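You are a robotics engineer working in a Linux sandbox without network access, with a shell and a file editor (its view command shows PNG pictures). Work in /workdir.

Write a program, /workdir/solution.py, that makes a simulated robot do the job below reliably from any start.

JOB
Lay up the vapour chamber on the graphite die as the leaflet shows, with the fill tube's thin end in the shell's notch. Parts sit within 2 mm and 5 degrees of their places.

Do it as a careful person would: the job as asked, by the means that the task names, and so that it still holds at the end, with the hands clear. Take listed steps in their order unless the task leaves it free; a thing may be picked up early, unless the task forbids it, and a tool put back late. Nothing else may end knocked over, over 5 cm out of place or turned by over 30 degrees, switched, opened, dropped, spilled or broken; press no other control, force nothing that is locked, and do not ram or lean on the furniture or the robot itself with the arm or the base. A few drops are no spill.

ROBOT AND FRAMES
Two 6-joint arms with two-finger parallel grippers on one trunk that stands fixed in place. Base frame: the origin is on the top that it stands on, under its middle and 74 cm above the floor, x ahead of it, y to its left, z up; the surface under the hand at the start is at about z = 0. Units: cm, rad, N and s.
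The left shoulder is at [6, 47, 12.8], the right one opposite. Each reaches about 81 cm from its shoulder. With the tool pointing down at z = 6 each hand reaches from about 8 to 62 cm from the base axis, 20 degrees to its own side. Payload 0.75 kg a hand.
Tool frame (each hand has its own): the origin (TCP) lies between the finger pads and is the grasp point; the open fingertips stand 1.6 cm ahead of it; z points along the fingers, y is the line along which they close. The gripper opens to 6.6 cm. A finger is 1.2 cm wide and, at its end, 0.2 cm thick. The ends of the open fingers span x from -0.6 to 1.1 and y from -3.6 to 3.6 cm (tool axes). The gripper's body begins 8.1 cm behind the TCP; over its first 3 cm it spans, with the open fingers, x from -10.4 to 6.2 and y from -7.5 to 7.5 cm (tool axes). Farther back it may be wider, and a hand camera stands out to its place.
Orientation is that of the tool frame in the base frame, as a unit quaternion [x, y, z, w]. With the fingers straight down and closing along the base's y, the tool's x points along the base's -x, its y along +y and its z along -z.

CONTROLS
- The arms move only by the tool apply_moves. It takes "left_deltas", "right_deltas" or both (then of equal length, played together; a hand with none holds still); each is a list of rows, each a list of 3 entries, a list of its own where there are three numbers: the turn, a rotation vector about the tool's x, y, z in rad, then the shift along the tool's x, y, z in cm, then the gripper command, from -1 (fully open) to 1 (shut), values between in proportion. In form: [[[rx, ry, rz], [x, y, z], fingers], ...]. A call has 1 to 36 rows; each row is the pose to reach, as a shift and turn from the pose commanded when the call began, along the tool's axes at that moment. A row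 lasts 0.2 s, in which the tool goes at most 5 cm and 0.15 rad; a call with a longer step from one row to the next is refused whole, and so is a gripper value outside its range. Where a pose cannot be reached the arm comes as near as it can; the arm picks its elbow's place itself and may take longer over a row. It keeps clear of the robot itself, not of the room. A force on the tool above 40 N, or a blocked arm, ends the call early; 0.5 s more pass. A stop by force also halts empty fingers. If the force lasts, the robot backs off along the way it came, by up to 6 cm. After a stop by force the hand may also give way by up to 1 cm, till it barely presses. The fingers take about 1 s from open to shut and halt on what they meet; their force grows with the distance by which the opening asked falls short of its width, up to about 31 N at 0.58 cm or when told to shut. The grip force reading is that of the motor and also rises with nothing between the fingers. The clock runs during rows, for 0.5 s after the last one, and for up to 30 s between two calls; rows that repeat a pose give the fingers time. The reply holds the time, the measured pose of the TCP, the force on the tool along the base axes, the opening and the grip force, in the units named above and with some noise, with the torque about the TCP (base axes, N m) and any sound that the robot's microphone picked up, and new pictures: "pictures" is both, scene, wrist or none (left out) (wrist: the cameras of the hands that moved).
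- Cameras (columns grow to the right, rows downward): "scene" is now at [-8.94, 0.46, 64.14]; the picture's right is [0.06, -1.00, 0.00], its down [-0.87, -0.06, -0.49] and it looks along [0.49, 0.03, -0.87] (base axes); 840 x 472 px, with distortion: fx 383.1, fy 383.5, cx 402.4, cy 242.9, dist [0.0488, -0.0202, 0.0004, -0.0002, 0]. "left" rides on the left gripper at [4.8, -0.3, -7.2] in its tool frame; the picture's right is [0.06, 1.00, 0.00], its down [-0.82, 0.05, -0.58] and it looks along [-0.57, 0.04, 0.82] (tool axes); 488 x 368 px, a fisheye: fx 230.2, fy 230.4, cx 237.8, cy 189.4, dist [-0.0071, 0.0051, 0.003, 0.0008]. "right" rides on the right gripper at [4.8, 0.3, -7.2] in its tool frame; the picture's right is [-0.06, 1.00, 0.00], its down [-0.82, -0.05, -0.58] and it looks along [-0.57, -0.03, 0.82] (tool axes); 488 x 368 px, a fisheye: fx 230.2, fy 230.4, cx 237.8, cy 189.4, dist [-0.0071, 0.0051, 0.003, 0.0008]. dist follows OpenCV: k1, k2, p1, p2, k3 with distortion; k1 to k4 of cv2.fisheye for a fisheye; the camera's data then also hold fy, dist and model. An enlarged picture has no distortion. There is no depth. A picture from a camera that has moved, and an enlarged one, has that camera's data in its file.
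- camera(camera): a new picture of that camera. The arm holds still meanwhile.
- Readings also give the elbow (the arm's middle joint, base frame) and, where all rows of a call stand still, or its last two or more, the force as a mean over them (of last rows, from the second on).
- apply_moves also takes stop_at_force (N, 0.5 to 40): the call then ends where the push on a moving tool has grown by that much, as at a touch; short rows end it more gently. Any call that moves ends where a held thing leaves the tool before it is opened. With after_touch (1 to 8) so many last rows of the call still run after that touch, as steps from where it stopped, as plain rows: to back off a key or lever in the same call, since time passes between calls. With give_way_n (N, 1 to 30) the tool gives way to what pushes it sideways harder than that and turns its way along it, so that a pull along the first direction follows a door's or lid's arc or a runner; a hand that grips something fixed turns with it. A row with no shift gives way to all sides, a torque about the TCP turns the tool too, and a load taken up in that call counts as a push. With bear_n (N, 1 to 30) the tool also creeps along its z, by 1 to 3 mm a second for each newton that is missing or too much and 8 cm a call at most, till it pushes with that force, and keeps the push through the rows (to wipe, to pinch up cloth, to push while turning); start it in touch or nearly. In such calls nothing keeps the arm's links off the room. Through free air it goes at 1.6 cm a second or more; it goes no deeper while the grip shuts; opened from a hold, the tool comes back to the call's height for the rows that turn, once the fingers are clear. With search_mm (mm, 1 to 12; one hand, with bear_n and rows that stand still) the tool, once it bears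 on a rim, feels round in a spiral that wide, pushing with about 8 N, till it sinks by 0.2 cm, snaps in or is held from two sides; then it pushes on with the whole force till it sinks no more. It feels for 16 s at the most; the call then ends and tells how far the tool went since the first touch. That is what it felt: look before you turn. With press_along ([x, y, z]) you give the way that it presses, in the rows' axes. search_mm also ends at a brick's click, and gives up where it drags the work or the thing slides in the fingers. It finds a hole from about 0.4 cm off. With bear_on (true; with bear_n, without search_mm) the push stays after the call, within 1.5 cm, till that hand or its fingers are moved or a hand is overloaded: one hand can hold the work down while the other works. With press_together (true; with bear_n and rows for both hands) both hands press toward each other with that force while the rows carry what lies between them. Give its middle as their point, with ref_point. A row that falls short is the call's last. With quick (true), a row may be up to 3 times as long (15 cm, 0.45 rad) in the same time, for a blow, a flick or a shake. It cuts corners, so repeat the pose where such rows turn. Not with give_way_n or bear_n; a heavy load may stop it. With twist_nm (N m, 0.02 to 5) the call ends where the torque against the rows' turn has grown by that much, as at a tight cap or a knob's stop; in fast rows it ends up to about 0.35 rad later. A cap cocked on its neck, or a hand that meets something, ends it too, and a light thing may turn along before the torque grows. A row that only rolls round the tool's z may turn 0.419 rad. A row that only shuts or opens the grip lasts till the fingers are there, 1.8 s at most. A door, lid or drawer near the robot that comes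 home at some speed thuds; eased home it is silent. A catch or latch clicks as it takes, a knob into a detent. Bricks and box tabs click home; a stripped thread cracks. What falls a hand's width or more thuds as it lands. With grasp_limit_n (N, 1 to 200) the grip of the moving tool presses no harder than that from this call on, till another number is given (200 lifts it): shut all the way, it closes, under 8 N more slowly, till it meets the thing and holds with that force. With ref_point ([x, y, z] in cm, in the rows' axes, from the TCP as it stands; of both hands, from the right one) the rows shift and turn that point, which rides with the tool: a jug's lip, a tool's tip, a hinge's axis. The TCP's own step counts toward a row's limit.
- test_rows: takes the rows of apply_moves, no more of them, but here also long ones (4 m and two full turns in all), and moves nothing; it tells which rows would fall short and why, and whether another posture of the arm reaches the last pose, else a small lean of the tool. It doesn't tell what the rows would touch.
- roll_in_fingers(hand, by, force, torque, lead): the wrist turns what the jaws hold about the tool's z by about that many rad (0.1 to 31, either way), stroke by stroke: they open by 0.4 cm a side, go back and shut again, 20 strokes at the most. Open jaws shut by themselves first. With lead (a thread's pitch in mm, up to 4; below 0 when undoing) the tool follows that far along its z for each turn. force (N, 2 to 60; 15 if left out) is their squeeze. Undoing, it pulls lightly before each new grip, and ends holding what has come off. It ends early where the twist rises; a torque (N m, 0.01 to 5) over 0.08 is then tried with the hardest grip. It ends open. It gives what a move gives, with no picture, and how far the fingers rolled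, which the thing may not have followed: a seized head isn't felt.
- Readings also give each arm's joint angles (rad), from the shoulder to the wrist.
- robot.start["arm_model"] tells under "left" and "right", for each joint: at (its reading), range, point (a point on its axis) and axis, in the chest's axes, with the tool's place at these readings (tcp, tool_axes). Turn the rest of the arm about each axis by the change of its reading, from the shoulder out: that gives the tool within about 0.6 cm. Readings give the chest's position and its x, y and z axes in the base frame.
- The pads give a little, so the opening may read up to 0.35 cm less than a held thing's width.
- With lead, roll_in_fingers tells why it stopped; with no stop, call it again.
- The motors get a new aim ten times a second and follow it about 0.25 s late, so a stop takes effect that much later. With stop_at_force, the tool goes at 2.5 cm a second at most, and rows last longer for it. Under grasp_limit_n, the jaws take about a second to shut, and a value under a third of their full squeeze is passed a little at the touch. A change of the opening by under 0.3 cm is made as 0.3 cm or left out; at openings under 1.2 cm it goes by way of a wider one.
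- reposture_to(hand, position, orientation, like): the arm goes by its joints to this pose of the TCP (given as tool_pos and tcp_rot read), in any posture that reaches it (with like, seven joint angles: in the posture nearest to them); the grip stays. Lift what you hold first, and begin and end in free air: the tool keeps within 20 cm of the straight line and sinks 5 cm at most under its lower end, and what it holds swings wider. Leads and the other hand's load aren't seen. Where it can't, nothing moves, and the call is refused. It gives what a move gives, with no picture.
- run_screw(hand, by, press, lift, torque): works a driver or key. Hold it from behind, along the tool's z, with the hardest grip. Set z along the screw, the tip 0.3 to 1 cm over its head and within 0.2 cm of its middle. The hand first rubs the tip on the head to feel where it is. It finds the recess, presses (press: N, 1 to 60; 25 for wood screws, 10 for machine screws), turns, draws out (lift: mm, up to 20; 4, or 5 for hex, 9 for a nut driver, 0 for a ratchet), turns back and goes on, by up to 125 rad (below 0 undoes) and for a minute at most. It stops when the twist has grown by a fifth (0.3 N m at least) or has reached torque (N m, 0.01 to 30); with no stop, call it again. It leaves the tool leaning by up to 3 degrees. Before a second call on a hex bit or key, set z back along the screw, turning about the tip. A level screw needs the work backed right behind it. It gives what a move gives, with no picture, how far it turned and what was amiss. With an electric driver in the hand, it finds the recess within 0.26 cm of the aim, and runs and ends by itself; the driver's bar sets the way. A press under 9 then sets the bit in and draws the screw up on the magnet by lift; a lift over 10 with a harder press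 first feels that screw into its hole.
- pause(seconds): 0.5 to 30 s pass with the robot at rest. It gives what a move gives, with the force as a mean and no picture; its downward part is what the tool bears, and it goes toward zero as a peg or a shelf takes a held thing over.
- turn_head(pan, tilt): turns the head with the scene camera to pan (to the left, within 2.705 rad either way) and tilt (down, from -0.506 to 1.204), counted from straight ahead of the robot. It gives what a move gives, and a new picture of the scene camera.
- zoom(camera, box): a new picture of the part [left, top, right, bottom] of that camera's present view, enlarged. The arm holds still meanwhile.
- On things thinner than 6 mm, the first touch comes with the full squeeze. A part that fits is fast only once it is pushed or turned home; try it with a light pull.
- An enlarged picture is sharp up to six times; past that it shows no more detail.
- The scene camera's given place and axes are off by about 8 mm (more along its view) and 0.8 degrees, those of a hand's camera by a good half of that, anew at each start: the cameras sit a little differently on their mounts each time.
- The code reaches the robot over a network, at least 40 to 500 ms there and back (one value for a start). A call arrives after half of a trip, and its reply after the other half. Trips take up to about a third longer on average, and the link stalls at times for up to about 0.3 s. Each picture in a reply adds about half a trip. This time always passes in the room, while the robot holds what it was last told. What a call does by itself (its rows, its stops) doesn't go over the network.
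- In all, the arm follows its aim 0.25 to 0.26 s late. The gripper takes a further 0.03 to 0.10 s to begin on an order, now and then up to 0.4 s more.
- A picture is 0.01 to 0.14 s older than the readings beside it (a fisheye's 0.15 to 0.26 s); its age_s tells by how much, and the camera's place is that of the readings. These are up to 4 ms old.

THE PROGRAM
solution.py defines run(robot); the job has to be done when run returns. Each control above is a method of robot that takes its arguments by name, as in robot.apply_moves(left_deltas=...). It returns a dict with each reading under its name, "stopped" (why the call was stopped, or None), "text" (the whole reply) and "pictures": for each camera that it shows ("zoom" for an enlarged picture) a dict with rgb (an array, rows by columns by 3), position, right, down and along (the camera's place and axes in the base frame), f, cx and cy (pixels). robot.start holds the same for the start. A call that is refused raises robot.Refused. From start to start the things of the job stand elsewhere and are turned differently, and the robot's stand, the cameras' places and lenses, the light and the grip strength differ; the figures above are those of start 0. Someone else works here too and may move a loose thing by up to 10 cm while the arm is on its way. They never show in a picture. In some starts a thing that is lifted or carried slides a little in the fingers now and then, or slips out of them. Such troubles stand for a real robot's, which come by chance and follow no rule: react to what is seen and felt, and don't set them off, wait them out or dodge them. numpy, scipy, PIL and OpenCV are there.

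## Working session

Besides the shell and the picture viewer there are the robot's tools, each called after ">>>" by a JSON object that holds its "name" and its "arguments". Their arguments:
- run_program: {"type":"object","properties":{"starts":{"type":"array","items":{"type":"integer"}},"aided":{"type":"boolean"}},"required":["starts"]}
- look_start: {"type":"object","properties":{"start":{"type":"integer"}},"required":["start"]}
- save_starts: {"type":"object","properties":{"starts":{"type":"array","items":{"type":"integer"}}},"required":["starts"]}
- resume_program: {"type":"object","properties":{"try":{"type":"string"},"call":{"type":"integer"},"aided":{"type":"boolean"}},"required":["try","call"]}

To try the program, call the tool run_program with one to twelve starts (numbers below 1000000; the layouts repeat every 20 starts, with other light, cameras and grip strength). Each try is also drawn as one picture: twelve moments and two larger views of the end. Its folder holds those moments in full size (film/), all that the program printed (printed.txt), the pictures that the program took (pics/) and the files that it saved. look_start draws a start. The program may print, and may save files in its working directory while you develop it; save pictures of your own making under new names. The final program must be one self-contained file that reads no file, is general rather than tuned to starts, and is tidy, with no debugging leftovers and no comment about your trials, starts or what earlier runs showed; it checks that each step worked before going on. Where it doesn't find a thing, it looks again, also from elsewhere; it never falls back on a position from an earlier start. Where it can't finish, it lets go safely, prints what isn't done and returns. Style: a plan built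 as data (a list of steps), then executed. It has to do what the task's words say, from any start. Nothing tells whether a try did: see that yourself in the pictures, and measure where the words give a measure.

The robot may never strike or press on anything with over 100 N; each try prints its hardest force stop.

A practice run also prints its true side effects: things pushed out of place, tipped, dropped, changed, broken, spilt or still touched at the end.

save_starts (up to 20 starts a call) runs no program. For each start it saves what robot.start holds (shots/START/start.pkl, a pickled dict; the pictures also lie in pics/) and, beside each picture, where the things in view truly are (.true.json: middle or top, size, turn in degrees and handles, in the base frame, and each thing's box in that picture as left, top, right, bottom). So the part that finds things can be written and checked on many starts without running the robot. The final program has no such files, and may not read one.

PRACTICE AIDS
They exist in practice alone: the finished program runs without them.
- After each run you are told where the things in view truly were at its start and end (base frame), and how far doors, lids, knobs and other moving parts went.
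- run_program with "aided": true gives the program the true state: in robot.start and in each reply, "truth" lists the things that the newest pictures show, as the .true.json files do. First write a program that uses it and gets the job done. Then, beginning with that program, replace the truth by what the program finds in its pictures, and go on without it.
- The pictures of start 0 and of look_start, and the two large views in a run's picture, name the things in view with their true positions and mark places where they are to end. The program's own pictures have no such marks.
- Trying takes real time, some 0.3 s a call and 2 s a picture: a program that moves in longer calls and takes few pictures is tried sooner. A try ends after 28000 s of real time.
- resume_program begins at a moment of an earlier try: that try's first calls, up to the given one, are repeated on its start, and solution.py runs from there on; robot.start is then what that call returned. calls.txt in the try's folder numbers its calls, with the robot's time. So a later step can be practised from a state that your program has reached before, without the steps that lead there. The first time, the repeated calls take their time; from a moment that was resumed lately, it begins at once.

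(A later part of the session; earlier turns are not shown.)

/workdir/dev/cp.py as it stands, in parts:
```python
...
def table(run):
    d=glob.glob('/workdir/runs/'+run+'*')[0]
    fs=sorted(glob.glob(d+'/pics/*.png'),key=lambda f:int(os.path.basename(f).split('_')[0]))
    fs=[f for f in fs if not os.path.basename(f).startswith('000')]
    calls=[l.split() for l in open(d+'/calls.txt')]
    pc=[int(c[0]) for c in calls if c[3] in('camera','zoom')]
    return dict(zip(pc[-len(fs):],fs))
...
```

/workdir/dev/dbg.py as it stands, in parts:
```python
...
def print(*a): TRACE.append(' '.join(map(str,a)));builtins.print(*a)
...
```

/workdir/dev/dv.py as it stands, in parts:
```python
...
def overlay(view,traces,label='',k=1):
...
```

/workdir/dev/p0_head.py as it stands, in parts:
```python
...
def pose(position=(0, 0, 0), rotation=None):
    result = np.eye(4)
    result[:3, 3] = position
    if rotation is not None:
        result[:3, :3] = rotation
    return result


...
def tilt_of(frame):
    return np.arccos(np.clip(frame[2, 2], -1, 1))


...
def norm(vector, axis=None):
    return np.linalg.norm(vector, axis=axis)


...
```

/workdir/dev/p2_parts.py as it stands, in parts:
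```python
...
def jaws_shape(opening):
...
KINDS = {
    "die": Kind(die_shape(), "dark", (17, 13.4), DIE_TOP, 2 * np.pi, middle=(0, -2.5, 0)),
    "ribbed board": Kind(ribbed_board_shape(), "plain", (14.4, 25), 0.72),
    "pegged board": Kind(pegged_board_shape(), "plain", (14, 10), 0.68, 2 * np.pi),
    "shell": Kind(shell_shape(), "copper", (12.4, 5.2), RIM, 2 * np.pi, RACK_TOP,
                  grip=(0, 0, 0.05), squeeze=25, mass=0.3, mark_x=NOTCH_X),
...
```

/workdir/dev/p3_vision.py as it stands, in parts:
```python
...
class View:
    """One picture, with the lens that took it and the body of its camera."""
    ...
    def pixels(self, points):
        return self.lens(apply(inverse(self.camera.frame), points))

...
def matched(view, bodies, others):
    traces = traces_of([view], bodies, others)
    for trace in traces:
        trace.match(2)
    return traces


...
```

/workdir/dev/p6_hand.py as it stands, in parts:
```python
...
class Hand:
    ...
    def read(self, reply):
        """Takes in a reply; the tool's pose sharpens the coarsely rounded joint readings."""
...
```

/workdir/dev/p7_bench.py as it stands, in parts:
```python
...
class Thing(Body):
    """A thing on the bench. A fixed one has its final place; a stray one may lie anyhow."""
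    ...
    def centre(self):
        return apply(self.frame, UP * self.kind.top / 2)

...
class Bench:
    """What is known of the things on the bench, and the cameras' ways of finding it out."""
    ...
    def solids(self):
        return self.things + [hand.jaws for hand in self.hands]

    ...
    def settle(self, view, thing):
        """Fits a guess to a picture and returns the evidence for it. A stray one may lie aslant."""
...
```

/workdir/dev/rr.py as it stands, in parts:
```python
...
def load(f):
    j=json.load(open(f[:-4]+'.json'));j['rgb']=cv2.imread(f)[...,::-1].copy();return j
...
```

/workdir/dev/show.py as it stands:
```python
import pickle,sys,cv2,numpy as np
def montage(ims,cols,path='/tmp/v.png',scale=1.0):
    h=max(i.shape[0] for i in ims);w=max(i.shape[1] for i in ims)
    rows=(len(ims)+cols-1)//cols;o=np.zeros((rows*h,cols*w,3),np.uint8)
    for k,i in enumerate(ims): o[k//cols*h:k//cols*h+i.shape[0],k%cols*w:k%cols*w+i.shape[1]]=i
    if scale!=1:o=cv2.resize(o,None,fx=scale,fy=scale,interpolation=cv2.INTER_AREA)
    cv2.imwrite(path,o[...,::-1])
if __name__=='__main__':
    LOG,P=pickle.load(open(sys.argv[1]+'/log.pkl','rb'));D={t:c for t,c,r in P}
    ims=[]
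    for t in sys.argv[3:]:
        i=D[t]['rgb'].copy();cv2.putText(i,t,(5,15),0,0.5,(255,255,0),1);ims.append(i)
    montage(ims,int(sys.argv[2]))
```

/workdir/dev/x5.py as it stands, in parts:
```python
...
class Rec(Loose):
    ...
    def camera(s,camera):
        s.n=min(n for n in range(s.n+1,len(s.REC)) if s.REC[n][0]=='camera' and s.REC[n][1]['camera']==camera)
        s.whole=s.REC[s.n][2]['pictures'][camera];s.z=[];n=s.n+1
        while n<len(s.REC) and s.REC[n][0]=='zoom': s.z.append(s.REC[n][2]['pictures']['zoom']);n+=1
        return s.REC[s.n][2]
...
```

```bash
cd /workdir/dev; cat p4_detect.py; cat lk.py rr.py
```

```text
# ---------------------------------------------------------------- finding things

BENCH_AREA = ((-12, 68), (-58, 58))


def colour_maps(rgb, bench):
    """How much each pixel looks like each material, given the colour of the blue bench."""
    light = np.log(rgb.astype(np.float32) + 12) - np.log(bench + 12).astype(np.float32)
    warmth, brightness = light[..., 0] - light[..., 2], light[..., 1]

    def ramp(value, low, high):
        return ((value - low) / (high - low)).clip(0, 1)

    copper, plain = ramp(warmth, 0.65, 0.95), ramp(warmth, 0.12, 0.32)
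    dark = ramp(brightness, -0.25, -0.55) * plain * (1 - copper)
    return {"copper": copper, "plain": plain, "dark": dark, "metal": plain * (1 - copper)}


def grid(area, cell, height=0.0):
    """Level points over an area, ((x, x), (y, y)), in rows along x."""
    return np.stack(np.meshgrid(*[np.arange(*span, cell) for span in area], [height]), -1)[:, :, 0]


def bench_colour(view):
    """The median colour of the bench in front of the robot."""
    pixels = view.pixels(grid(((0, 45), (-35, 35)), 1))
    colours = view.sample(pixels, view.rgb).reshape(-1, 3).astype(float)
    blueness = (colours[:, 2] + 12) / (colours[:, 0] + 12)
    return np.median(colours[blueness >= np.median(blueness)], axis=0)


def outline(kind, count=40):
    """Points round a thing's footprint, their outward normals, and the side each lies on."""
    half, rows = np.array(kind.size) / 2, []
    if not kind.period:
        normals = Shape.spokes(UP, count)[:, :2]
        return half * normals, normals, np.arange(count) * 4 // count
    for axis in (0, 1):
        number = max(2, round(count / 2 * half[1 - axis] / half.sum()))
        for side in SIDES:
            for share in np.linspace(-1, 1, number) * (1 - 1 / number):
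                rows.append((np.roll([side * half[axis], share * half[1 - axis]], axis),
                             np.roll([side, 0], axis), 2 * axis + (side > 0)))
    return [np.array(column) for column in zip(*rows)]


def candidates(view, kind, height, bench, area, cell, most=5):
    """Likely level poses of a thing at this height, best first, from a top view of the area."""
    spots = grid(area, cell, height + kind.top)
    pixels = view.pixels(spots)
    seen = view.inside(pixels, 1).astype(np.float32)
    colour = colour_maps(view.sample(pixels, view.rgb), bench)[kind.colour] * seen
    slack = np.ones((1 + 2 * round(0.015 * max(kind.size) / cell),) * 2)
    edges = [cv2.blur(cv2.dilate(m * seen, slack), (3, 3))
             for m in directed_edges(view.sample(pixels), View.WAYS)]
    rim = int((norm(kind.size) / 2 + 1) / cell) + 2
    colour, *edges = (np.pad(m, rim) for m in [cv2.blur(colour, (3, 3)), *edges])
    points, normals, sides = outline(kind)
    depth = min(0.6, kind.width / 4)

    def shifted(image, offset):
        u, v = np.round(offset / cell).astype(int) + rim
        return image[v:v + seen.shape[0], u:u + seen.shape[1]]

    best, best_yaw = np.zeros(seen.shape, np.float32), np.zeros(seen.shape)
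    turns = int(np.clip(6 * max(kind.size), 45, 90)) if kind.period else 1
    for yaw in np.arange(turns) * np.pi / turns:
        spin = turn(UP * yaw)[:2, :2].T
        sums = np.zeros((4, *seen.shape), np.float32)
        for point, normal, side in zip(points @ spin, normals @ spin, sides):
            way = round(np.arctan2(normal[1], normal[0]) / np.pi * View.WAYS) % View.WAYS
            contrast = shifted(colour, point - depth * normal) - shifted(colour, point + normal / 2)
            sums[side] += shifted(edges[way], point) + 0.5 * contrast
        means = sums / np.bincount(sides).astype(np.float32)[:, None, None]
        score = means.clip(0.1).prod(axis=0) ** 0.25
        best_yaw[score > best] = yaw
        best = np.maximum(best, score)
    found = []
    for _ in range(most):
        v, u = np.unravel_index(best.argmax(), best.shape)
        found.append((float(best[v, u]), flat(*spots[v, u, :2], height, best_yaw[v, u])))
        cv2.circle(best, (int(u), int(v)), int(max(1.5, kind.width / 2) / cell), 0, -1)
    return found


class Ground:
    """The bench from above as first seen, and where foreign things such as the leaflet stand."""

    CELL = 0.4

    def __init__(self, view, colour, things):
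        self.eye, self.corner = view.camera.position, np.array(BENCH_AREA)[:, 0]
        self.pixels = view.pixels(grid(BENCH_AREA, self.CELL))
        self.tone = view.sample(self.pixels)
        plain = colour_maps(view.sample(self.pixels, view.rgb), colour)["plain"]
        foreign = np.uint8(plain > 0.8)
        for corners in (thing.extent() for thing in things):
            behind = self.eye + (corners - self.eye) * self.eye[2] / (self.eye[2] - corners[:, 2:])
            cv2.fillConvexPoly(foreign, cv2.convexHull(self.cells(behind)), 0)
        foreign = cv2.morphologyEx(foreign, cv2.MORPH_OPEN, disc(7 / self.CELL))
        self.foreign = cv2.morphologyEx(foreign, cv2.MORPH_CLOSE, disc(14 / self.CELL))

    def cells(self, points):
        cells = ((np.asarray(points)[:, :2] - self.corner) / self.CELL).round()
        return cells.clip(0, np.array(self.pixels.shape[1::-1]) - 1).astype(np.int32)

    def clutter(self, points):
        """The share of these points that lie over something foreign."""
        u, v = self.cells(points).T
        return self.foreign[v, u].mean()

    def changes(self, view):
        """The areas that look different in this later view."""
        differs = np.uint8(norm(view.sample(self.pixels) - self.tone, -1) > 2.2)
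        differs[cv2.dilate(self.foreign, disc(3)) > 0] = 0
        differs = cv2.dilate(cv2.morphologyEx(differs, cv2.MORPH_OPEN, np.ones((1, 2))), disc(9))
        return [self.corner[:, None] + self.CELL * np.array([[u, u + wide], [v, v + high]])
                for u, v, wide, high, _ in cv2.connectedComponentsWithStats(differs)[2][1:]]

    def raised(self, area, height):
        """The area at this height that hides this area of the bench."""
        return area + (self.eye[:2, None] - area) * height / self.eye[2]
from dv import *
def load(path):
    return pickle.load(open(path+'/rec.pkl','rb'))[:2]
def rebuild(REC,L,key='things'):
    cam=Body(L['side'],None,L['camera']);things=[Thing(n,f) for n,f,x in L[key]]
    for t,(n,f,x) in zip(things,L[key]): t.fixed=x
    jaws=Body('jaws',jaws_shape(L['opening']),L['jaws'])
    views=[View(list(REC[i][2]['pictures'].values())[0],cam) for i in range(L['call']+1,L['end']+1) if REC[i][2].get('pictures')]
    return cam,things,jaws,views
if __name__=='__main__':
    import glob
    REC,LOOKS=load(glob.glob('../runs/'+sys.argv[1]+'*')[0]);ims=[];raw='raw' in sys.argv;only='z' in sys.argv
    for a in sys.argv[2:]:
        if not a.isdigit(): continue
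        L=[l for l in LOOKS if l['end']==int(a)][0];cam,things,jaws,views=rebuild(REC,L)
        for v in views[only:]:
            tr=traces_of([v],things+[jaws],things+[jaws])
            for t in tr: t.match(2)
            ims.append(overlay(v,[] if raw else tr,a))
    montage(ims,min(4,len(ims)))
"""replay of a clean run's pictures: Fake(run, call) serves camera/zoom calls from the run's pics; unknown zooms are cut from the best recorded picture"""
import glob,json,cv2,pickle,numpy as np
from cp import table
def load(f):
    j=json.load(open(f[:-4]+'.json'));j['rgb']=cv2.imread(f)[...,::-1].copy();return j
class Refused(Exception): pass
class Fake:
    Refused=Refused
    def __init__(s,run):
        s.M=table(run);s.start=pickle.load(open('/workdir/shots/%s/start.pkl'%run.split('start')[1],'rb'));s.n=0
    def camera(s,camera):
        s.n=min(n for n in s.M if n>s.n and s.M[n].endswith(camera+'.png'));return {'pictures':{camera:load(s.M[s.n])}}
    def zoom(s,camera,box):
        s.n+=1;return {'pictures':{'zoom':load(s.M[s.n])}}
class Loose(Fake):
    """serves the recorded zoom that holds the box most sharply, else enlarges the whole picture"""
    def camera(s,camera):
        r=Fake.camera(s,camera);s.whole=r['pictures'][camera];s.z=[];n=s.n+1
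        while n in s.M and s.M[n].endswith('zoom.png'): s.z.append(load(s.M[n]));n+=1
        return r
    def zoom(s,camera,box):
        w=s.whole;V=s.View(w,None);c=np.array([[box[0],box[1]],[box[2],box[1]],[box[0],box[3]],[box[2],box[3]]],float);c=c.mean(0)+(c-c.mean(0))*0.75
        K=np.array([[w['f'],0,w['cx']],[0,w['fy'],w['cy']],[0,0,1]])
        u=(cv2.fisheye.undistortPoints if w['model']=='fisheye' else cv2.undistortPoints)(c[None],K,np.array(w['dist'],float)).reshape(-1,2)
        ok=[z for z in s.z if ((u*z['f']+[z['cx'],z['cy']]>0)&(u*z['f']+[z['cx'],z['cy']]<z['rgb'].shape[1::-1])).all()]
        if ok: return {'pictures':{'zoom':max(ok,key=lambda z:z['f'])}}
        H,W=w['rgb'].shape[:2];f=min(2.5*w['f'],0.7*min(np.array([W,H])/np.ptp(u,axis=0)));cx,cy=np.array([W,H])/2-f*u.mean(0)
        x,y=np.meshgrid((np.arange(W)-cx)/f,(np.arange(H)-cy)/f)
        return {'pictures':{'zoom':dict(rgb=V.sample(V.lens(np.dstack([x,y,np.ones_like(x)])),w['rgb']),f=f,cx=cx,cy=cy)}}
```

```bash
cd /workdir/dev; export OMP_NUM_THREADS=1 OPENBLAS_NUM_THREADS=1; awk '/FORCED DROP/{f=1} f' /workdir/runs/031_start37/trace.txt | grep -v "  thing" | head -75 | cut -c1-150; cat cp.py; python3 cp.py 031_start37 150-175
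```

```text
[138 199] FORCED DROP ring share 0.68 [ 25.68 -10.39   9.49] tilt 0
ring on post 1: forced drop
[140 204] RECOVER {'keep_hold': True}
[141 205] LET GO None
[143 207]    grip 1.1 -> 1.1 0.1 [0.1 0.2 0.1] mm [ 0. -0.  0.] deg
[144 208]    shift 2.50 [-0.  -1.1 24.2] mm [-0.2 -0.  -0.1] deg F [0.8, -0.9, -5.4]
[146 211]    grip 6.6 -> 6.58 0.0 [-0.1 -1.   0.3] mm [-0.3  0.   0. ] deg
[156 216]    fit ring [30.28 -6.69  4.25] yaw -113 tilt 13 -0.075
[156 216]    cand h 1.5 [ 26.  37. -18.  -1.] 0.45@[ 27.1 -12.4] 0.44@[ 28.7 -14.6] 0.38@[ 33.9 -14. ] 0.37@[28.7 -3.9]
[156 216]    fit ring [ 27.42 -11.97   3.27] yaw 1 tilt 43 -0.073
[156 216]    fit ring [ 28.15 -13.33   4.12] yaw -1 tilt 45 -0.043
[156 216]    fit ring [ 34.1  -13.91   1.97] yaw 0 tilt 16 -0.014
[156 216]    fit ring [28.48 -3.91  3.  ] yaw -0 tilt 27 -0.071
[156 216]    cand h 5.0 [ 24.  35. -17.  -1.] 0.51@[ 26.7 -13.9] 0.44@[ 25.1 -11.6] 0.40@[26.7 -3.7] 0.37@[ 31.6 -13.2]
[156 216]    fit ring [ 28.19 -13.31   4.04] yaw -1 tilt 45 -0.055
[156 216]    fit ring [ 27.28 -11.94   3.3 ] yaw 2 tilt 43 -0.058
[156 216]    fit ring [28.71 -4.09  2.93] yaw 0 tilt 59 -0.071
[156 216]    fit ring [ 34.1  -13.92   1.97] yaw 0 tilt 16 -0.014
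[156 216]    cand h 1.5 [ 15.  21. -23. -17.] 0.18@[ 16.8 -20. ] 0.13@[ 15.8 -18.4] 0.13@[ 19.4 -17.7] 0.13@[ 18.2 -18.9]
[156 216]    fit ring [ 16.91 -19.69   2.27] yaw 0 tilt 36 -0.243
[156 216]    fit ring [ 16.13 -18.37   0.7 ] yaw 0 tilt 2 -0.157
[156 216]    fit ring [ 18.48 -17.61   0.81] yaw 0 tilt 15 -0.363
[156 216]    fit ring [ 18.61 -19.14   0.61] yaw -0 tilt 0 -0.15
[156 216]    cand h 5.0 [ 14.  19. -21. -16.] 0.18@[ 15.4 -19. ] 0.13@[ 14.6 -17.4] 0.13@[ 18.  -16.7] 0.13@[ 16.7 -17.8]
[156 216]    fit ring [ 17.09 -19.77   1.96] yaw -0 tilt 12 -0.238
[156 216]    fit ring [ 16.1  -18.37   0.69] yaw 0 tilt 2 -0.149
[156 216]    fit ring [ 20.08 -18.18   0.16] yaw 0 tilt 12 -0.381
[156 216]    fit ring [ 18.6  -19.18   0.68] yaw -0 tilt 0 -0.15
[156 216]    cand h 0.8 [12. 32. 15. 33.] 0.49@[31.5 15.2] 0.38@[32.  16.7] 0.19@[12.6 20. ] 0.17@[17.9 20.5]
[157 216]    fit ring [12.57 19.82  0.75] yaw -0 tilt 2 -0.109
[157 216]    fit ring [17.54 20.26  1.81] yaw 0 tilt 1 -0.265
[158 216]    fit ring [20.94 26.58  2.15] yaw -0 tilt 25 -0.289
[158 216]    fit ring [24.95 16.19  1.8 ] yaw -0 tilt 1 -0.254
[159 216]    cand h 1.8 [  9.  24. -34. -17.] 1.10@[ 20.5 -28.6] 1.09@[ 18.9 -24.4] 0.45@[ 13.6 -28.8] 0.35@[ 16.6 -27.3]
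[159 216]    fit ring [ 13.39 -28.19   1.91] yaw 0 tilt 12 -0.051
[159 216]    fit ring [ 16.7  -26.61   2.13] yaw 1 tilt 24 -0.144
[159 216]    cand h 1.8 [-12  68 -58  58] 0.61@[ 18.8 -24.2] 0.61@[ 20.4 -28.4] 0.54@[ 28.4 -14.4] 0.44@[28.6 -4.6]
[159 216]    fit ring [ 28.2  -13.32   4.02] yaw -1 tilt 44 -0.062
[159 216]    fit ring [28.19 -4.01  4.19] yaw -0 tilt 39 -0.084
[160 216]    fit ring [48.6  49.24  0.04] yaw 0 tilt 3 -0.149
[160 216]    fit ring [ 28.12 -13.24   4.44] yaw 0 tilt 25 -0.116
[160 216]    fit ring [30.28 -6.69  4.25] yaw -113 tilt 13 -0.075
[160 216]    cand h 1.5 [ 26.  37. -18.  -1.] 0.45@[ 27.1 -12.4] 0.44@[ 28.7 -14.6] 0.38@[ 33.9 -14. ] 0.37@[28.7 -3.9]
[160 216]    fit ring [ 27.42 -11.97   3.27] yaw 1 tilt 43 -0.073
[160 216]    fit ring [ 28.15 -13.33   4.12] yaw -1 tilt 45 -0.043
[160 216]    fit ring [ 34.1  -13.91   1.97] yaw 0 tilt 16 -0.014
[160 216]    fit ring [28.48 -3.91  3.  ] yaw -0 tilt 27 -0.071
[160 216]    cand h 5.0 [ 24.  35. -17.  -1.] 0.51@[ 26.7 -13.9] 0.44@[ 25.1 -11.6] 0.40@[26.7 -3.7] 0.37@[ 31.6 -13.2]
[160 216]    fit ring [ 28.19 -13.31   4.04] yaw -1 tilt 45 -0.055
[160 216]    fit ring [ 27.28 -11.94   3.3 ] yaw 2 tilt 43 -0.058
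[160 216]    fit ring [28.71 -4.09  2.93] yaw 0 tilt 59 -0.071
[160 216]    fit ring [ 34.1  -13.92   1.97] yaw 0 tilt 16 -0.014
[160 216]    cand h 1.5 [ 15.  21. -23. -17.] 0.18@[ 16.8 -20. ] 0.13@[ 15.8 -18.4] 0.13@[ 19.4 -17.7] 0.13@[ 18.2 -18.9]
[160 216]    fit ring [ 16.91 -19.69   2.27] yaw 0 tilt 36 -0.243
[160 216]    fit ring [ 16.13 -18.37   0.7 ] yaw 0 tilt 2 -0.157
[160 216]    fit ring [ 18.48 -17.61   0.81] yaw 0 tilt 15 -0.363
[160 216]    fit ring [ 18.61 -19.14   0.61] yaw -0 tilt 0 -0.15
[160 216]    cand h 5.0 [ 14.  19. -21. -16.] 0.18@[ 15.4 -19. ] 0.13@[ 14.6 -17.4] 0.13@[ 18.  -16.7] 0.13@[ 16.7 -17.8]
[160 216]    fit ring [ 17.09 -19.77   1.96] yaw -0 tilt 12 -0.238
[160 216]    fit ring [ 16.1  -18.37   0.69] yaw 0 tilt 2 -0.149
[160 216]    fit ring [ 20.08 -18.18   0.16] yaw 0 tilt 12 -0.381
[160 216]    fit ring [ 18.6  -19.18   0.68] yaw -0 tilt 0 -0.15
[160 216]    cand h 0.8 [12. 32. 15. 33.] 0.49@[31.5 15.2] 0.38@[32.  16.7] 0.19@[12.6 20. ] 0.17@[17.9 20.5]
[160 216]    fit ring [12.57 19.82  0.75] yaw -0 tilt 2 -0.109
[160 216]    fit ring [17.54 20.26  1.81] yaw 0 tilt 1 -0.265
[160 216]    fit ring [20.94 26.58  2.15] yaw -0 tilt 25 -0.289
[160 216]    fit ring [24.95 16.19  1.8 ] yaw -0 tilt 1 -0.254
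[160 216]    cand h 1.8 [  9.  24. -34. -17.] 1.10@[ 20.5 -28.6] 1.09@[ 18.9 -24.4] 0.45@[ 13.6 -28.8] 0.35@[ 16.6 -27.3]
[160 216]    fit ring [ 13.39 -28.19   1.91] yaw 0 tilt 12 -0.051
[160 216]    fit ring [ 16.7  -26.61   2.13] yaw 1 tilt 24 -0.144
[160 216]    cand h 1.8 [-12  68 -58  58] 0.61@[ 18.8 -24.2] 0.61@[ 20.4 -28.4] 0.54@[ 28.4 -14.4] 0.44@[28.6 -4.6]
[160 216]    fit ring [ 28.2  -13.32   4.02] yaw -1 tilt 44 -0.062
[160 216]    fit ring [28.19 -4.01  4.19] yaw -0 tilt 39 -0.084
[160 216]    fit ring [48.6  49.24  0.04] yaw 0 tilt 3 -0.149
[160 216]    fit ring [ 28.12 -13.24   4.44] yaw 0 tilt 25 -0.116
"""pictures of a run by call number: cp.py run size cols n n ... (or a-b for all hand zooms in a range)"""
import glob,cv2,sys,os
from show import montage
def table(run):
    d=glob.glob('/workdir/runs/'+run+'*')[0]
    fs=sorted(glob.glob(d+'/pics/*.png'),key=lambda f:int(os.path.basename(f).split('_')[0]))
    fs=[f for f in fs if not os.path.basename(f).startswith('000')]
    calls=[l.split() for l in open(d+'/calls.txt')]
    pc=[int(c[0]) for c in calls if c[3] in('camera','zoom')]
    return dict(zip(pc[-len(fs):],fs))
if __name__=='__main__':
    M=table(sys.argv[1]);S=int(sys.argv[2]);ns=[]
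    for a in sys.argv[4:]:
        if '-' in a:
            lo,hi=map(int,a.split('-'));ns+=[n for n in M if lo<=n<=hi and n-1 in M and M[n-1].endswith(('left.png','right.png')) and n+1 not in M]
        else: ns.append(int(a))
    ims=[]
    for n in ns:
        im=cv2.imread(M[n])[...,::-1];k=S/max(im.shape[:2]);im=cv2.resize(im,None,fx=k,fy=k,interpolation=cv2.INTER_AREA).copy()
        cv2.putText(im,str(n)+(M[n-1][-9:-4] if n-1 in M else ''),(3,12),0,.4,(255,255,0),1);ims.append(im)
    montage(ims,int(sys.argv[3]))Traceback (most recent call last):
  File "/workdir/dev/cp.py", line 12, in <module>
    M=table(sys.argv[1]);S=int(sys.argv[2]);ns=[]
                           ~~~^^^^^^^^^^^^^
ValueError: invalid literal for int() with base 10: '150-175'
```

View /tmp/v.png

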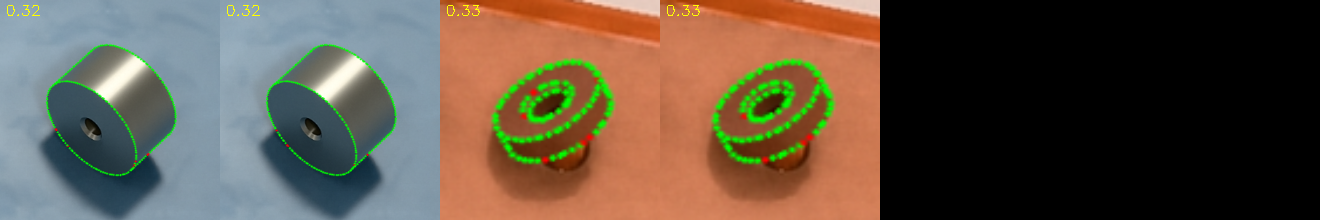

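```bash
cd /workdir/dev; export OMP_NUM_THREADS=1 OPENBLAS_NUM_THREADS=1; python3 - <<'E'
from cp import table
M=table('031_start37');print([(n,M[n][-12:]) for n in M if 148<n<180])
E
python3 cp.py 031_start37 420 3 156 165 166 167 168 169; awk '/SCAN ring/{f=1} f' /workdir/runs/031_start37/trace.txt | grep -v "  thing" | head -42 | cut -c1-130
```

```text
[(150, '76_scene.png'), (151, '177_zoom.png'), (152, '178_zoom.png'), (153, '179_zoom.png'), (154, '180_zoom.png'), (155, '181_zoom.png'), (156, '182_zoom.png'), (157, '183_zoom.png'), (158, '185_zoom.png'), (159, '186_zoom.png'), (160, '188_zoom.png'), (163, '93_right.png'), (164, '194_zoom.png'), (165, '95_right.png'), (166, '196_zoom.png'), (167, '197_zoom.png'), (168, '198_zoom.png'), (169, '199_zoom.png'), (170, '201_zoom.png'), (171, '202_zoom.png'), (172, '204_zoom.png'), (173, '205_zoom.png'), (178, '212_left.png'), (179, '213_zoom.png')]
[160 216] SCAN ring 25.922468357043627 -10.267056686021228
[164 323] look r [ 25.94 -10.18  12.1 ] innov [1.3 1.4 1. ] mm [ 0.   0.2 -0.5] deg  die:0.51 shel:0.71  15.3s
[166 323]    fit ring [30.77 -7.47  4.21] yaw -113 tilt 11 -0.032
[167 323]    cand h 0.0 [ 15.  37. -21.   1.] 0.49@[33.5 -1.6] 0.45@[ 28.2 -15. ] 0.38@[28.1 -7.9] 0.37@[35. -5.]
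[168 323]    fit ring [32.34 -4.15  4.85] yaw -0 tilt 53 -0.03
[169 323]    fit ring [ 29.11 -15.07   4.29] yaw -0 tilt 8 -0.102
[170 323]    fit ring [28.34 -9.31  2.72] yaw -2 tilt 23 -0.117
[170 323]    fit ring [34.69 -4.89  0.77] yaw -0 tilt 5 -0.002
[171 323]    cand h 1.8 [ 15.  37. -21.   1.] 0.46@[ 28.  -15.2] 0.45@[32.8 -3.4] 0.37@[ 33.5 -13.8] 0.37@[27.9 -9. ]
[171 323]    fit ring [ 29.24 -15.03   2.99] yaw 0 tilt 8 -0.109
[171 323]    fit ring [31.41 -5.7   4.47] yaw -0 tilt 57 0.107
[172 323]    fit ring [ 33.38 -13.83   3.27] yaw 0 tilt 19 -0.013
[172 323]    fit ring [28.28 -9.35  2.86] yaw -2 tilt 24 -0.093
[173 323]    cand h 4.2 [ 15.  37. -21.   1.] 0.40@[ 27.8 -15.2] 0.39@[27.5 -9.8] 0.38@[31.9 -5. ] 0.38@[29.4 -4.9]
[173 323]    fit ring [ 29.1  -15.06   4.29] yaw -0 tilt 7 -0.102
[173 323]    fit ring [28.28 -9.39  2.87] yaw -2 tilt 19 -0.11
[173 323]    fit ring [31.44 -5.7   4.47] yaw -0 tilt 57 0.092
[173 323]    fit ring [29.06 -5.89  4.8 ] yaw -0 tilt 57 0.066
[175 420] PICK ring left cost 3.85 tips [0.14 0.   0.06] [ 0.52  0.   -0.85] at [31.41 -5.7   4.47] tilt 57 STRAY
[179 425]    fit ring [30.77 -6.36  4.36] yaw 79 tilt 22 -0.072
[179 425] look l [31.34 -5.72 12.35] innov [-0.1 -1.   0.4] mm [-0.2 -0.1 -0.2] deg   18.5s
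ring on post 1: the ring is not where it was
[179 425] RECOVER {'keep_hold': True}
[190 441]    fit ring [30.55 -6.81  4.29] yaw -113 tilt 23 -0.07
[190 441]    cand h 1.5 [ 26.  37. -18.  -1.] 0.44@[ 27.1 -12.4] 0.44@[ 28.8 -15. ] 0.37@[ 33.9 -14. ] 0.37@[28.7 -3.9]
[190 441]    fit ring [ 27.24 -12.08   3.26] yaw 1 tilt 47 -0.04
[190 441]    fit ring [ 27.97 -14.44   3.97] yaw 2 tilt 23 -0.078
[190 441]    fit ring [ 34.03 -13.97   1.91] yaw -0 tilt 12 -0.01
[190 441]    fit ring [28.71 -4.2   2.93] yaw 1 tilt 59 -0.052
[190 441]    cand h 5.0 [ 24.  35. -17.  -1.] 0.51@[ 26.7 -13.9] 0.44@[ 25.1 -11.6] 0.40@[26.7 -3.7] 0.37@[ 31.6 -13.2]
[190 441]    fit ring [ 28.18 -13.35   4.07] yaw -1 tilt 45 -0.039
[190 441]    fit ring [ 27.26 -11.87   3.26] yaw 1 tilt 51 -0.06
[190 441]    fit ring [28.71 -3.94  2.92] yaw 1 tilt 59 -0.06
[190 441]    fit ring [ 32.05 -13.48   4.26] yaw -0 tilt 36 -0.195
[190 441]    cand h 1.5 [ 15.  21. -23. -17.] 0.18@[ 16.8 -20. ] 0.13@[ 15.8 -18.4] 0.13@[ 19.4 -17.7] 0.13@[ 18.2 -18.9]
[190 441]    fit ring [ 17.05 -19.85   2.14] yaw 0 tilt 25 -0.242
[190 441]    fit ring [ 15.84 -18.49   0.71] yaw 0 tilt 3 -0.157
[190 441]    fit ring [ 18.53 -17.61   0.81] yaw 0 tilt 15 -0.361
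[190 441]    fit ring [ 18.63 -19.11   0.55] yaw -0 tilt 0 -0.15
[190 441]    cand h 5.0 [ 14.  19. -21. -16.] 0.18@[ 15.4 -19. ] 0.13@[ 15.1 -17.4] 0.13@[ 17.9 -16.6] 0.13@[ 16.7 -17.8]
[190 441]    fit ring [ 16.91 -19.7    2.27] yaw 0 tilt 36 -0.235
[190 441]    fit ring [ 16.36 -18.26   0.69] yaw 0 tilt 1 -0.172
```

View /tmp/v.png

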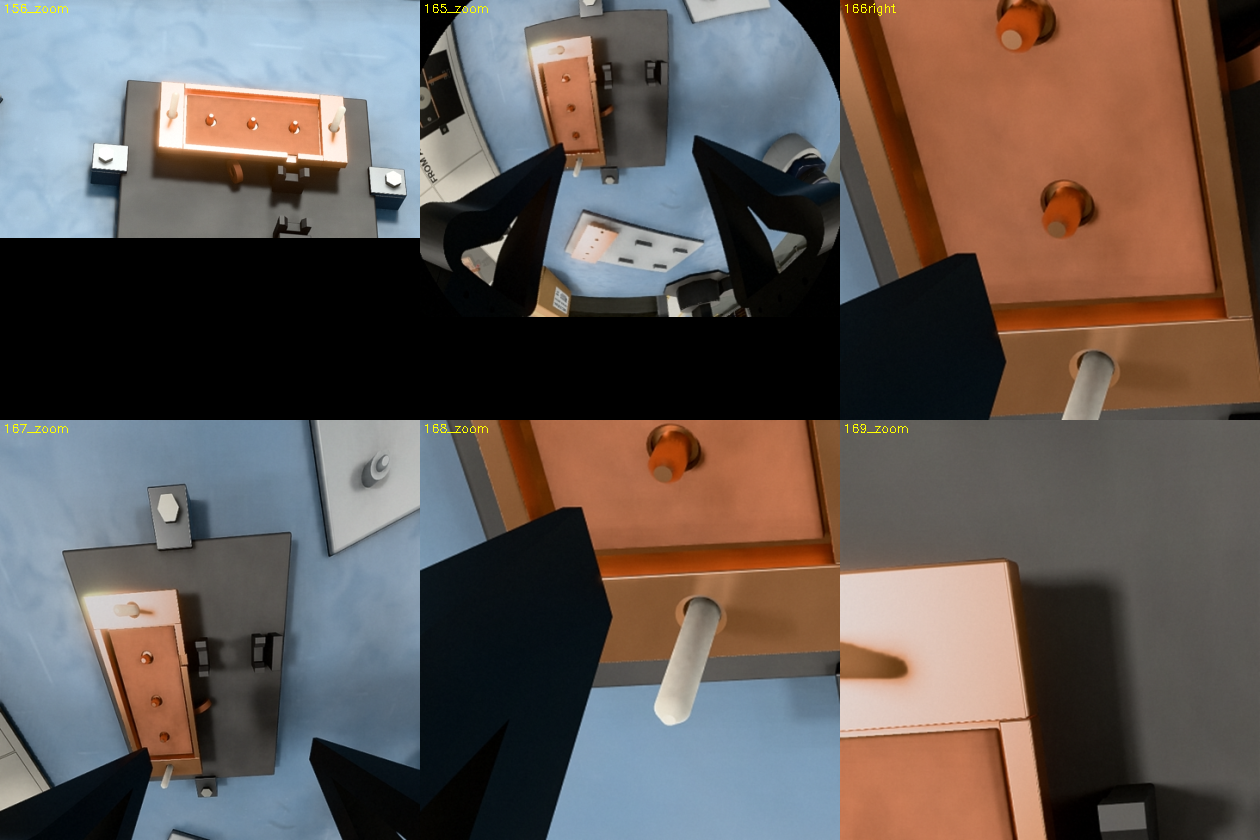

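```bash
cd /workdir/dev; export OMP_NUM_THREADS=1 OPENBLAS_NUM_THREADS=1; cat dv.py; cat x2.py; cat p3_vision.py
```

```text
import pickle,sys,time,os
D=os.path.dirname(os.path.abspath(__file__))
for f in sorted(x for x in os.listdir(D) if x[0]=='p' and x[1].isdigit()): exec(open(D+'/'+f).read())
np.set_printoptions(precision=3,suppress=True,linewidth=170)
from show import montage
def overlay(view,traces,label='',k=1):
    im=cv2.resize(view.rgb,None,fx=k,fy=k,interpolation=cv2.INTER_CUBIC).copy()
    for t in traces:
        if t.view is not view: continue
        px=(t.project()[0]+.5)*k-.5
        for i,p in enumerate(px):
            ok=t.misses is not None and abs(t.misses[i])<1.2 and t.weights[i]>0
            cv2.circle(im,tuple(int(x) for x in (p*4).round()),3,(0,255,0) if ok else (255,0,0),-1,cv2.LINE_AA,2)
    cv2.putText(im,label,(5,15),0,0.5,(255,255,0),1)
    return im
exec(open('dv.py').read())
from rr import *
def restore(run,nfixed,lost,at,first=None):
    R=Loose(run);R.View=View;b=Bench(R);F=pickle.load(open('first_%s.pkl'%run,'rb'));b.eye.frame=F['eye'];b.touched=True
    R.n=0;b.things=[Thing(n,f) for n,f in F['things']];b.ground=Ground(b.picture(b.eye),b.colour,b.things)
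    for st in PLAN[:nfixed]:
        t=[t for t in b.named(st.part) if not t.fixed][0];t.frame=b.named(st.on)[0].frame@pose(st.seat);t.fixed=True
    t=[t for t in b.named(lost) if not t.fixed][0];t.frame=pose(at);b.lose(t);b.tried_seat={lost:b.named(PLAN[nfixed].on)[0].frame@pose(PLAN[nfixed].seat)}
    return R,b
IMS=[]
_s=Bench.settle
def settle(b,v,t):
    p=t.position.copy();t0=time.time();s=_s(b,v,t);mid=apply(t.frame,(0,0,t.kind.top/2))
    print('   fit',t.name,'from',p,'mid',mid,'tilt %.0f'%np.degrees(tilt_of(t.frame)),'%.3f'%s,'%.1fs'%(time.time()-t0))
    if s>0.03:
        im=overlay(v,matched(v,[t],b.solids()),'%.2f'%s);c=v.pixels(mid[None])[0].astype(int);r=int(v.focal[0]*t.kind.width/norm(mid-v.camera.position))
        IMS.append(cv2.resize(im[max(0,c[1]-r):c[1]+r,max(0,c[0]-r):c[0]+r],(220,220)));cv2.putText(IMS[-1],'%.2f'%s,(5,15),0,0.5,(255,255,0),1)
    return s
Bench.settle=settle
if __name__=='__main__':
  for run,nf,name,at,calls in [('027_start60',8,'weight',(28,-8,12),(490,761)),('027_start53',3,'ring',(29.2,-0.2,4.2),(232,267))]:
    if len(sys.argv)>1 and sys.argv[1]!=name: continue
    for call in calls:
        R,b=restore(run,nf,name,at);R.n=call-1;w=b.picture(b.eye);print(run,call)
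        b.find(name,w,b.places(w,name)[:2]);print('  ->',[(t.position,round(np.degrees(tilt_of(t.frame)))) for t in b.named(name) if t.stray])
  montage(IMS[:18],6)


# ---------------------------------------------------------------- edge fitting

SEEN = 0.3      # the share of a thing's edges that a picture has to bear out


class Body:
    """Something with a pose in the world: a part, a fixture, a finger or a camera."""

    def __init__(self, name, shape=None, frame=None):
        self.name, self.shape, self.frame = name, shape, frame

    @property
    def position(self):
        return self.frame[:3, 3]


class View:
    """One picture, with the lens that took it and the body of its camera."""

    WAYS = 8

    def __init__(self, picture, camera):
        self.camera, self.rgb = camera, picture["rgb"]
        self.height, self.width = self.rgb.shape[:2]
        self.focal = np.array([picture["f"], picture.get("fy", picture["f"])])
        self.centre = np.array([picture["cx"], picture["cy"]])
        self.fisheye = picture.get("model") == "fisheye"
        self.dist = picture.get("dist")
        self.tone = cv2.GaussianBlur(np.sqrt(self.rgb.astype(np.float32) + 8), (0, 0), 0.7)
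        self.levels = {}

    @staticmethod
    def stated_frame(picture):
        axes = np.array([picture["right"], picture["down"], picture["along"]]).T
        return pose(picture["position"], Rotation.from_matrix(axes).as_matrix())

    def lens(self, local):
        """Pixels of points given in the camera's axes."""
        side, depth = local[..., :2], local[..., 2:]
        if self.fisheye:
            radius = norm(side, -1)[..., None] + 1e-9
            angle = np.arctan2(radius, depth)
            plane = side * angle * np.polyval([*self.dist[::-1], 1], angle ** 2) / radius
        else:
            plane = side / np.maximum(depth, 1e-3)
            if self.dist is not None:
                k1, k2, p1, p2, k3 = self.dist
                square = (plane ** 2).sum(axis=-1, keepdims=True).clip(0, 3)
                skew = 2 * (plane @ [p2, p1])[..., None] * plane + square * [p2, p1]
                plane = plane * np.polyval([k3, k2, k1, 1], square) + skew
        return plane * self.focal + self.centre

    def pixels(self, points):
        return self.lens(apply(inverse(self.camera.frame), points))

    def inside(self, pixels, border=4):
        within = ((pixels > border) & (pixels < (self.width - border, self.height - border)))
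        lit = norm((pixels - self.centre) / self.focal, -1) < (1.05 if self.fisheye else 9)
        return within.all(axis=-1) & lit

    def sample(self, pixels, image=None):
        pixels = pixels.astype(np.float32)
        return cv2.remap(self.tone if image is None else image, pixels[..., 0], pixels[..., 1],
                         cv2.INTER_LINEAR, borderMode=cv2.BORDER_REPLICATE)

    def edge_maps(self, blur):
        """For each direction of an edge's normal, how near an edge of that direction is."""
        if 0 not in self.levels:
            self.levels[0] = directed_edges(self.tone, self.WAYS)
        if blur not in self.levels:
            widened = [cv2.dilate(edges, disc(blur)) for edges in self.levels[0]]
            maps = np.array([cv2.GaussianBlur(m, (0, 0), blur / 2) for m in widened])
            # The border stands for all that lies outside the picture, so it must favour nothing.
            maps[:, [0, -1]] = maps[:, :, [0, -1]] = maps.mean()
            self.levels[blur] = maps
        return self.levels[blur]


def disc(width):
    return cv2.getStructuringElement(cv2.MORPH_ELLIPSE, (int(width) | 1,) * 2)


def directed_edges(tone, ways):
    gx, gy = (cv2.Sobel(tone, cv2.CV_32F, *order, scale=1 / 8) for order in ((1, 0), (0, 1)))
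    xx, xy, yy = (cv2.blur(p.mean(axis=2), (3, 3)) for p in (gx * gx, gx * gy, gy * gy))
    power = np.hypot(xx - yy, 2 * xy)
    strength = np.sqrt(power)
    strength = (strength / (strength + 0.25)) ** 2
    doubled = np.arctan2(2 * xy, xx - yy)
    return np.array([strength * np.cos(doubled - 2 * np.pi * k / ways).clip(0) ** 2
                     for k in range(ways)], np.float32)


class Trace:
    """The edges of one body that one view should show."""

    SPACING = 3.0

    def __init__(self, view, body, others):
        self.view, self.body = view, body
        eye = view.camera.position
        points, tangents = body.shape.edges(apply(inverse(body.frame), eye))
        self.points, self.tangents = points, tangents
        pixels, _, stretch = self.project()
        count = np.floor(np.cumsum(stretch * Shape.PITCH / self.SPACING))
        keep = np.flatnonzero((np.diff(count, prepend=-1) > 0) & view.inside(pixels))
        for other in [body] + [o for o in others if o is not body]:
            back = inverse(other.frame)
            seen = ~other.shape.hides(apply(back @ body.frame, points[keep]), apply(back, eye),
                                      -0.012 if other is body else other.shape.halo)
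            keep = keep[seen]
        self.points, self.tangents = points[keep], tangents[keep]
        self.targets = self.weights = self.misses = None

    def project(self):
        """Pixels, their edge normals, and the pixels per centimetre along the edge."""
        frame = inverse(self.view.camera.frame) @ self.body.frame
        pixels = self.view.lens(apply(frame, self.points))
        ahead = (self.view.lens(apply(frame, self.points + 1e-3 * self.tangents)) - pixels) / 1e-3
        return pixels, unit(ahead)[:, ::-1] * [1, -1], norm(ahead, 1)

    def slopes(self, normals):
        """How each point moves along its normal with a step of the body or of the camera."""
        points = apply(self.body.frame, self.points)
        pixels = self.view.pixels(points)
        shift = np.stack([((self.view.pixels(points + 1e-4 * e) - pixels) * normals).sum(axis=1)
                          for e in np.eye(3)], axis=1) / 1e-4
        camera = self.view.camera
        return {self.body: np.c_[shift, np.cross(points - self.body.position, shift)],
                camera: -np.c_[shift, np.cross(points - camera.position, shift)]}

    def match(self, reach):
        """Finds the picture's edge nearest to each point, within reach pixels."""
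        pixels, normals, _ = self.project()
        offsets = np.arange(-np.ceil(reach) - 2, np.ceil(reach) + 2.1, 0.5)
        lines = pixels[:, None] + offsets[:, None] * normals[:, None]
        sideways = normals[:, None, ::-1] * [1, -1]
        strips = [self.view.sample(lines + k * sideways) for k in (-1.2, 0, 1.2)]
        strip = sum(strips) / 3
        across = np.sqrt(((strip[:, 3:] - strip[:, :-3]) ** 2).mean(axis=2)) / 1.5
        askew = np.sqrt(((strips[2] - strips[0]) ** 2).mean(axis=2))[:, 2:-2] / 2.4
        before, peak, after = across[:, :-2], across[:, 1:-1], across[:, 2:]
        where = (offsets[2:-3] + 0.25
                 + 0.25 * (before - after) / np.minimum(before - 2 * peak + after, -1e-6))
        clear = (peak >= before) & (peak > after) & (askew[:, :-1] < 0.8 * peak)
        trust = np.where(clear, (peak / (peak + 0.12)) ** 2 * (peak > 0.06), 0)
        best = (trust * np.exp(-(where / reach) ** 2)).argmax(axis=1)
        rows = np.arange(len(best))
        self.misses = np.where(trust[rows, best] > 0, where[rows, best], 99).clip(-99, 99)
        self.weights = trust[rows, best] * (np.abs(self.misses) < reach + 1)
        self.targets = pixels + self.misses[:, None] * normals
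        # An edge of the picture belongs to the nearest of the model's parallel edges only.
        near = KDTree(pixels).query(self.targets, k=min(5, len(pixels)))[1]
        apart = self.targets[:, None] - pixels[near]
        rival = np.abs((apart * normals[near]).sum(axis=2))
        abreast = norm(apart, 2) ** 2 - rival ** 2 < self.SPACING ** 2 / 2
        parallel = np.abs((normals[:, None] * normals[near]).sum(axis=2)) > 0.9
        self.weights[(abreast & parallel & (rival < np.abs(self.misses)[:, None] - 0.4)).any(1)] = 0

    def support(self, within=1.2):
        """For each point, how surely it lies on an edge of the picture."""
        return self.weights * np.exp(-(self.misses / within) ** 2 / 2)


def traces_of(views, bodies, others):
    traces = [Trace(view, body, others) for view in views for body in bodies]
    return [trace for trace in traces if len(trace.points) > 2]


def refine(traces, priors, reaches=(3, 2, 1.5, 1.5)):
    """Moves the bodies in priors, {body: (frame, covariance)}, until the traces lie on edges.

    Returns the covariance of their steps, in the order of priors.
    """
    slots = {body: slice(6 * i, 6 * i + 6) for i, body in enumerate(priors)}
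    stiffness = block_diag(*[np.linalg.inv(doubt) for _, doubt in priors.values()])
    for reach in reaches:
        for trace in traces:
            trace.match(reach)
        for _ in range(3):
            matrix = stiffness.copy()
            pull = stiffness @ np.concatenate([gap(frame, body.frame)
                                               for body, (frame, _) in priors.items()])
            for trace in traces:
                pixels, normals, _ = trace.project()
                trace.misses = ((trace.targets - pixels) * normals).sum(axis=1)
                weights = trace.weights / (1 + (trace.misses / (0.35 * reach)) ** 2) ** 2
                slopes = np.zeros((len(pixels), len(pull)))
                for body, block in trace.slopes(normals).items():
                    if body in slots:
                        slopes[:, slots[body]] = block
                matrix += (slopes.T * weights) @ slopes
                pull += slopes.T @ (weights * trace.misses)
            step = np.linalg.solve(matrix, pull)
            for body, slot in slots.items():
                body.frame = nudge(body.frame, step[slot])
    return np.linalg.inv(matrix)


def search(traces, body, doubt, count=500):
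    """Moves body (a thing or a camera) to the best edge match that its covariance allows."""
    if not traces:
        return
    firmness = np.linalg.inv(doubt)
    random = np.random.default_rng(0)
    total = sum(len(trace.points) for trace in traces)
    stride = max(1, total // 250)
    stiffness, jobs = np.zeros((6, 6)), []
    for trace in traces:
        _, normals, _ = trace.project()
        slopes = trace.slopes(normals)[body]
        stiffness += slopes.T @ slopes / total
        ways = np.round(np.arctan2(normals[:, 1], normals[:, 0]) / np.pi * View.WAYS)
        jobs.append((trace.view, apply(trace.body.frame, trace.points[::stride]),
                     ways[::stride].astype(int) % View.WAYS))

    def scores(steps, blur):
        turns, result = turn(steps[:, 3:]), 0
        for view, points, ways in jobs:
            if view.camera is body:
                moved = (points - body.position - steps[:, None, :3]) @ turns
            else:
                moved = (points - body.position) @ turns.transpose(0, 2, 1) + steps[:, None, :3]
            u, v = view.pixels(moved + body.position).round().astype(int).transpose(2, 0, 1)
            maps = view.edge_maps(blur)
            result += maps[ways, v.clip(0, view.height - 1), u.clip(0, view.width - 1)].sum(axis=1)
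        return result * stride / total - 0.003 * ((steps @ firmness) * steps).sum(axis=1)

    scatter = np.sqrt(np.trace(stiffness @ doubt))
    steps = random.normal(size=(3 * count, 6)) @ np.linalg.cholesky(doubt).T
    steps[0] = 0
    for blur in [b for b in (24, 12, 6) if b < scatter] + [3, 1.5]:
        jitter = np.linalg.cholesky(np.linalg.inv(stiffness * (2 / blur) ** 2 + 6 * firmness))
        for _ in range(3):
            best = steps[np.argsort(-scores(steps, blur))[:count // 20]]
            best[-1] = 0    # the starting pose keeps its chance in every round
            offspring = np.repeat(best, 19, axis=0)
            steps = np.vstack([best, offspring + random.normal(size=offspring.shape) @ jitter.T])
    body.frame = nudge(body.frame, steps[scores(steps, 1.5).argmax()])


def agreement(traces):
    """The share of the traced edges that the pictures bear out."""
    count = sum(len(trace.points) for trace in traces)
    return sum(trace.support().sum() for trace in traces) / count if count else 0.0


def matched(view, bodies, others):
    traces = traces_of([view], bodies, others)
    for trace in traces:
        trace.match(2)
    return traces


def evidence(view, body, others, credit=0.0):
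    """How much better the picture is explained with the body than without; below zero if worse.

    Edges of the picture that other things explain do not count for the body, and hiding their
    absent edges earns it no more than credit.
    """
    others = [other for other in others if other is not body]
    own, size = matched(view, [body], others), len(Trace(view, body, []).points)
    if not own or size < 20:
        return -1.0
    before, after = matched(view, others, others), matched(view, others, others + [body])
    claimed = np.vstack([(-99, -99)] + [trace.targets[trace.support() > SEEN] for trace in after])
    apart = own[0].targets - claimed[KDTree(claimed).query(own[0].targets)[1]]
    fresh = (norm(apart, 1) > 5) | (np.abs((apart * own[0].project()[1]).sum(axis=1)) > 1)
    merits = [sum((trace.support() - SEEN).sum() for trace in both) for both in (after, before)]
    gained = (own[0].support() - SEEN)[fresh].sum()
    return gained / size + min(credit, (merits[0] - merits[1]) / size)


def fit(views, body, others, doubt, reaches=(3, 2, 1.5, 1.5)):
    """Fits one thing to the pictures, starting from its present pose; returns the agreement."""
    start = body.frame
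    search(traces_of(views, [body], others), body, doubt)
    refine(traces_of(views, [body], others), {body: (start, doubt)}, reaches[:2])
    traces = traces_of(views, [body], others)
    refine(traces, {body: (start, doubt)}, reaches[2:])
    return agreement(traces)
```

```bash
cd /workdir/dev; export OMP_NUM_THREADS=1 OPENBLAS_NUM_THREADS=1; cat > y2.py <<'E'
exec(open('dv.py').read())
import glob
def world(run,end):
    REC,LOOKS,SURVEYS=pickle.load(open(glob.glob('../runs/'+run+'*')[0]+'/rec.pkl','rb'))
    class R: start=REC[0][2]
    b=Bench(R);b.touched=True
    L=[l for l in LOOKS+SURVEYS if l['end']==end][0]
    b.things=[Thing(n,f) for n,f,x in L['things']]
    for t,(n,f,x) in zip(b.things,L['things']): t.fixed=x
    if 'side' in L:
        h=[h for h in b.hands if h.side==L['side']][0];h.camera.frame=L['camera'];h.jaws.frame=L['jaws'];h.jaws.shape=jaws_shape(L['opening']);cam=h.camera
    else: b.eye.frame=L['eye'];cam=b.eye
    return b,cam,REC
if __name__=='__main__':
    KINDS['ring'].rolls=True
    IMS=[]
    for end,call,guesses in [(160,156,[(27.6,-8.5,2.3)]),(164,170,[(27.9,-9,1.8),(28.1,-7.9,0)]),(164,171,[(32.8,-3.4,1.8),(28,-15.2,1.8)]),(164,173,[(27.5,-9.8,4.2),(29.4,-4.9,4.2),(31.9,-5,4.2)])]:
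        b,cam,REC=world('031_start37',end);v=View(REC[call][2]['pictures']['zoom'],cam)
        for g in guesses:
            t=Thing('ring',pose(g),True);t0=time.time();s=b.settle(v,t);print(call,g,t.centre,'tilt %.0f'%np.degrees(tilt_of(t.frame)),'%.3f'%s,'%.1fs'%(time.time()-t0))
            im=overlay(v,matched(v,[t],b.solids()));c=v.pixels(t.centre[None])[0].astype(int);r=int(1.5*v.focal[0]*t.kind.width/norm(t.centre-v.camera.position))
            if s>-1: IMS.append(cv2.resize(im[max(0,c[1]-r):c[1]+r,max(0,c[0]-r):c[0]+r],(240,240)));cv2.putText(IMS[-1],'%.2f'%s,(5,15),0,0.5,(255,255,0),1)
    montage(IMS,4)
E
python3 y2.py
```

```text
156 (27.6, -8.5, 2.3) [27.949 -8.624  2.549] tilt 89 0.075 9.7s
170 (27.9, -9, 1.8) [27.88 -8.81  2.57] tilt 77 -0.064 13.6s
170 (28.1, -7.9, 0) [27.882 -8.811  2.569] tilt 78 -0.036 15.7s
171 (32.8, -3.4, 1.8) [31.071 -4.818  5.421] tilt 89 -0.033 7.6s
171 (28, -15.2, 1.8) [ 28.633 -15.172   3.719] tilt 82 -0.191 6.2s
173 (27.5, -9.8, 4.2) [27.618 -9.041  2.568] tilt 72 0.068 7.2s
173 (29.4, -4.9, 4.2) [29.167 -4.814  4.557] tilt 11 -0.110 7.5s
173 (31.9, -5, 4.2) [31.488 -5.284  4.553] tilt 11 -0.020 7.1s
```

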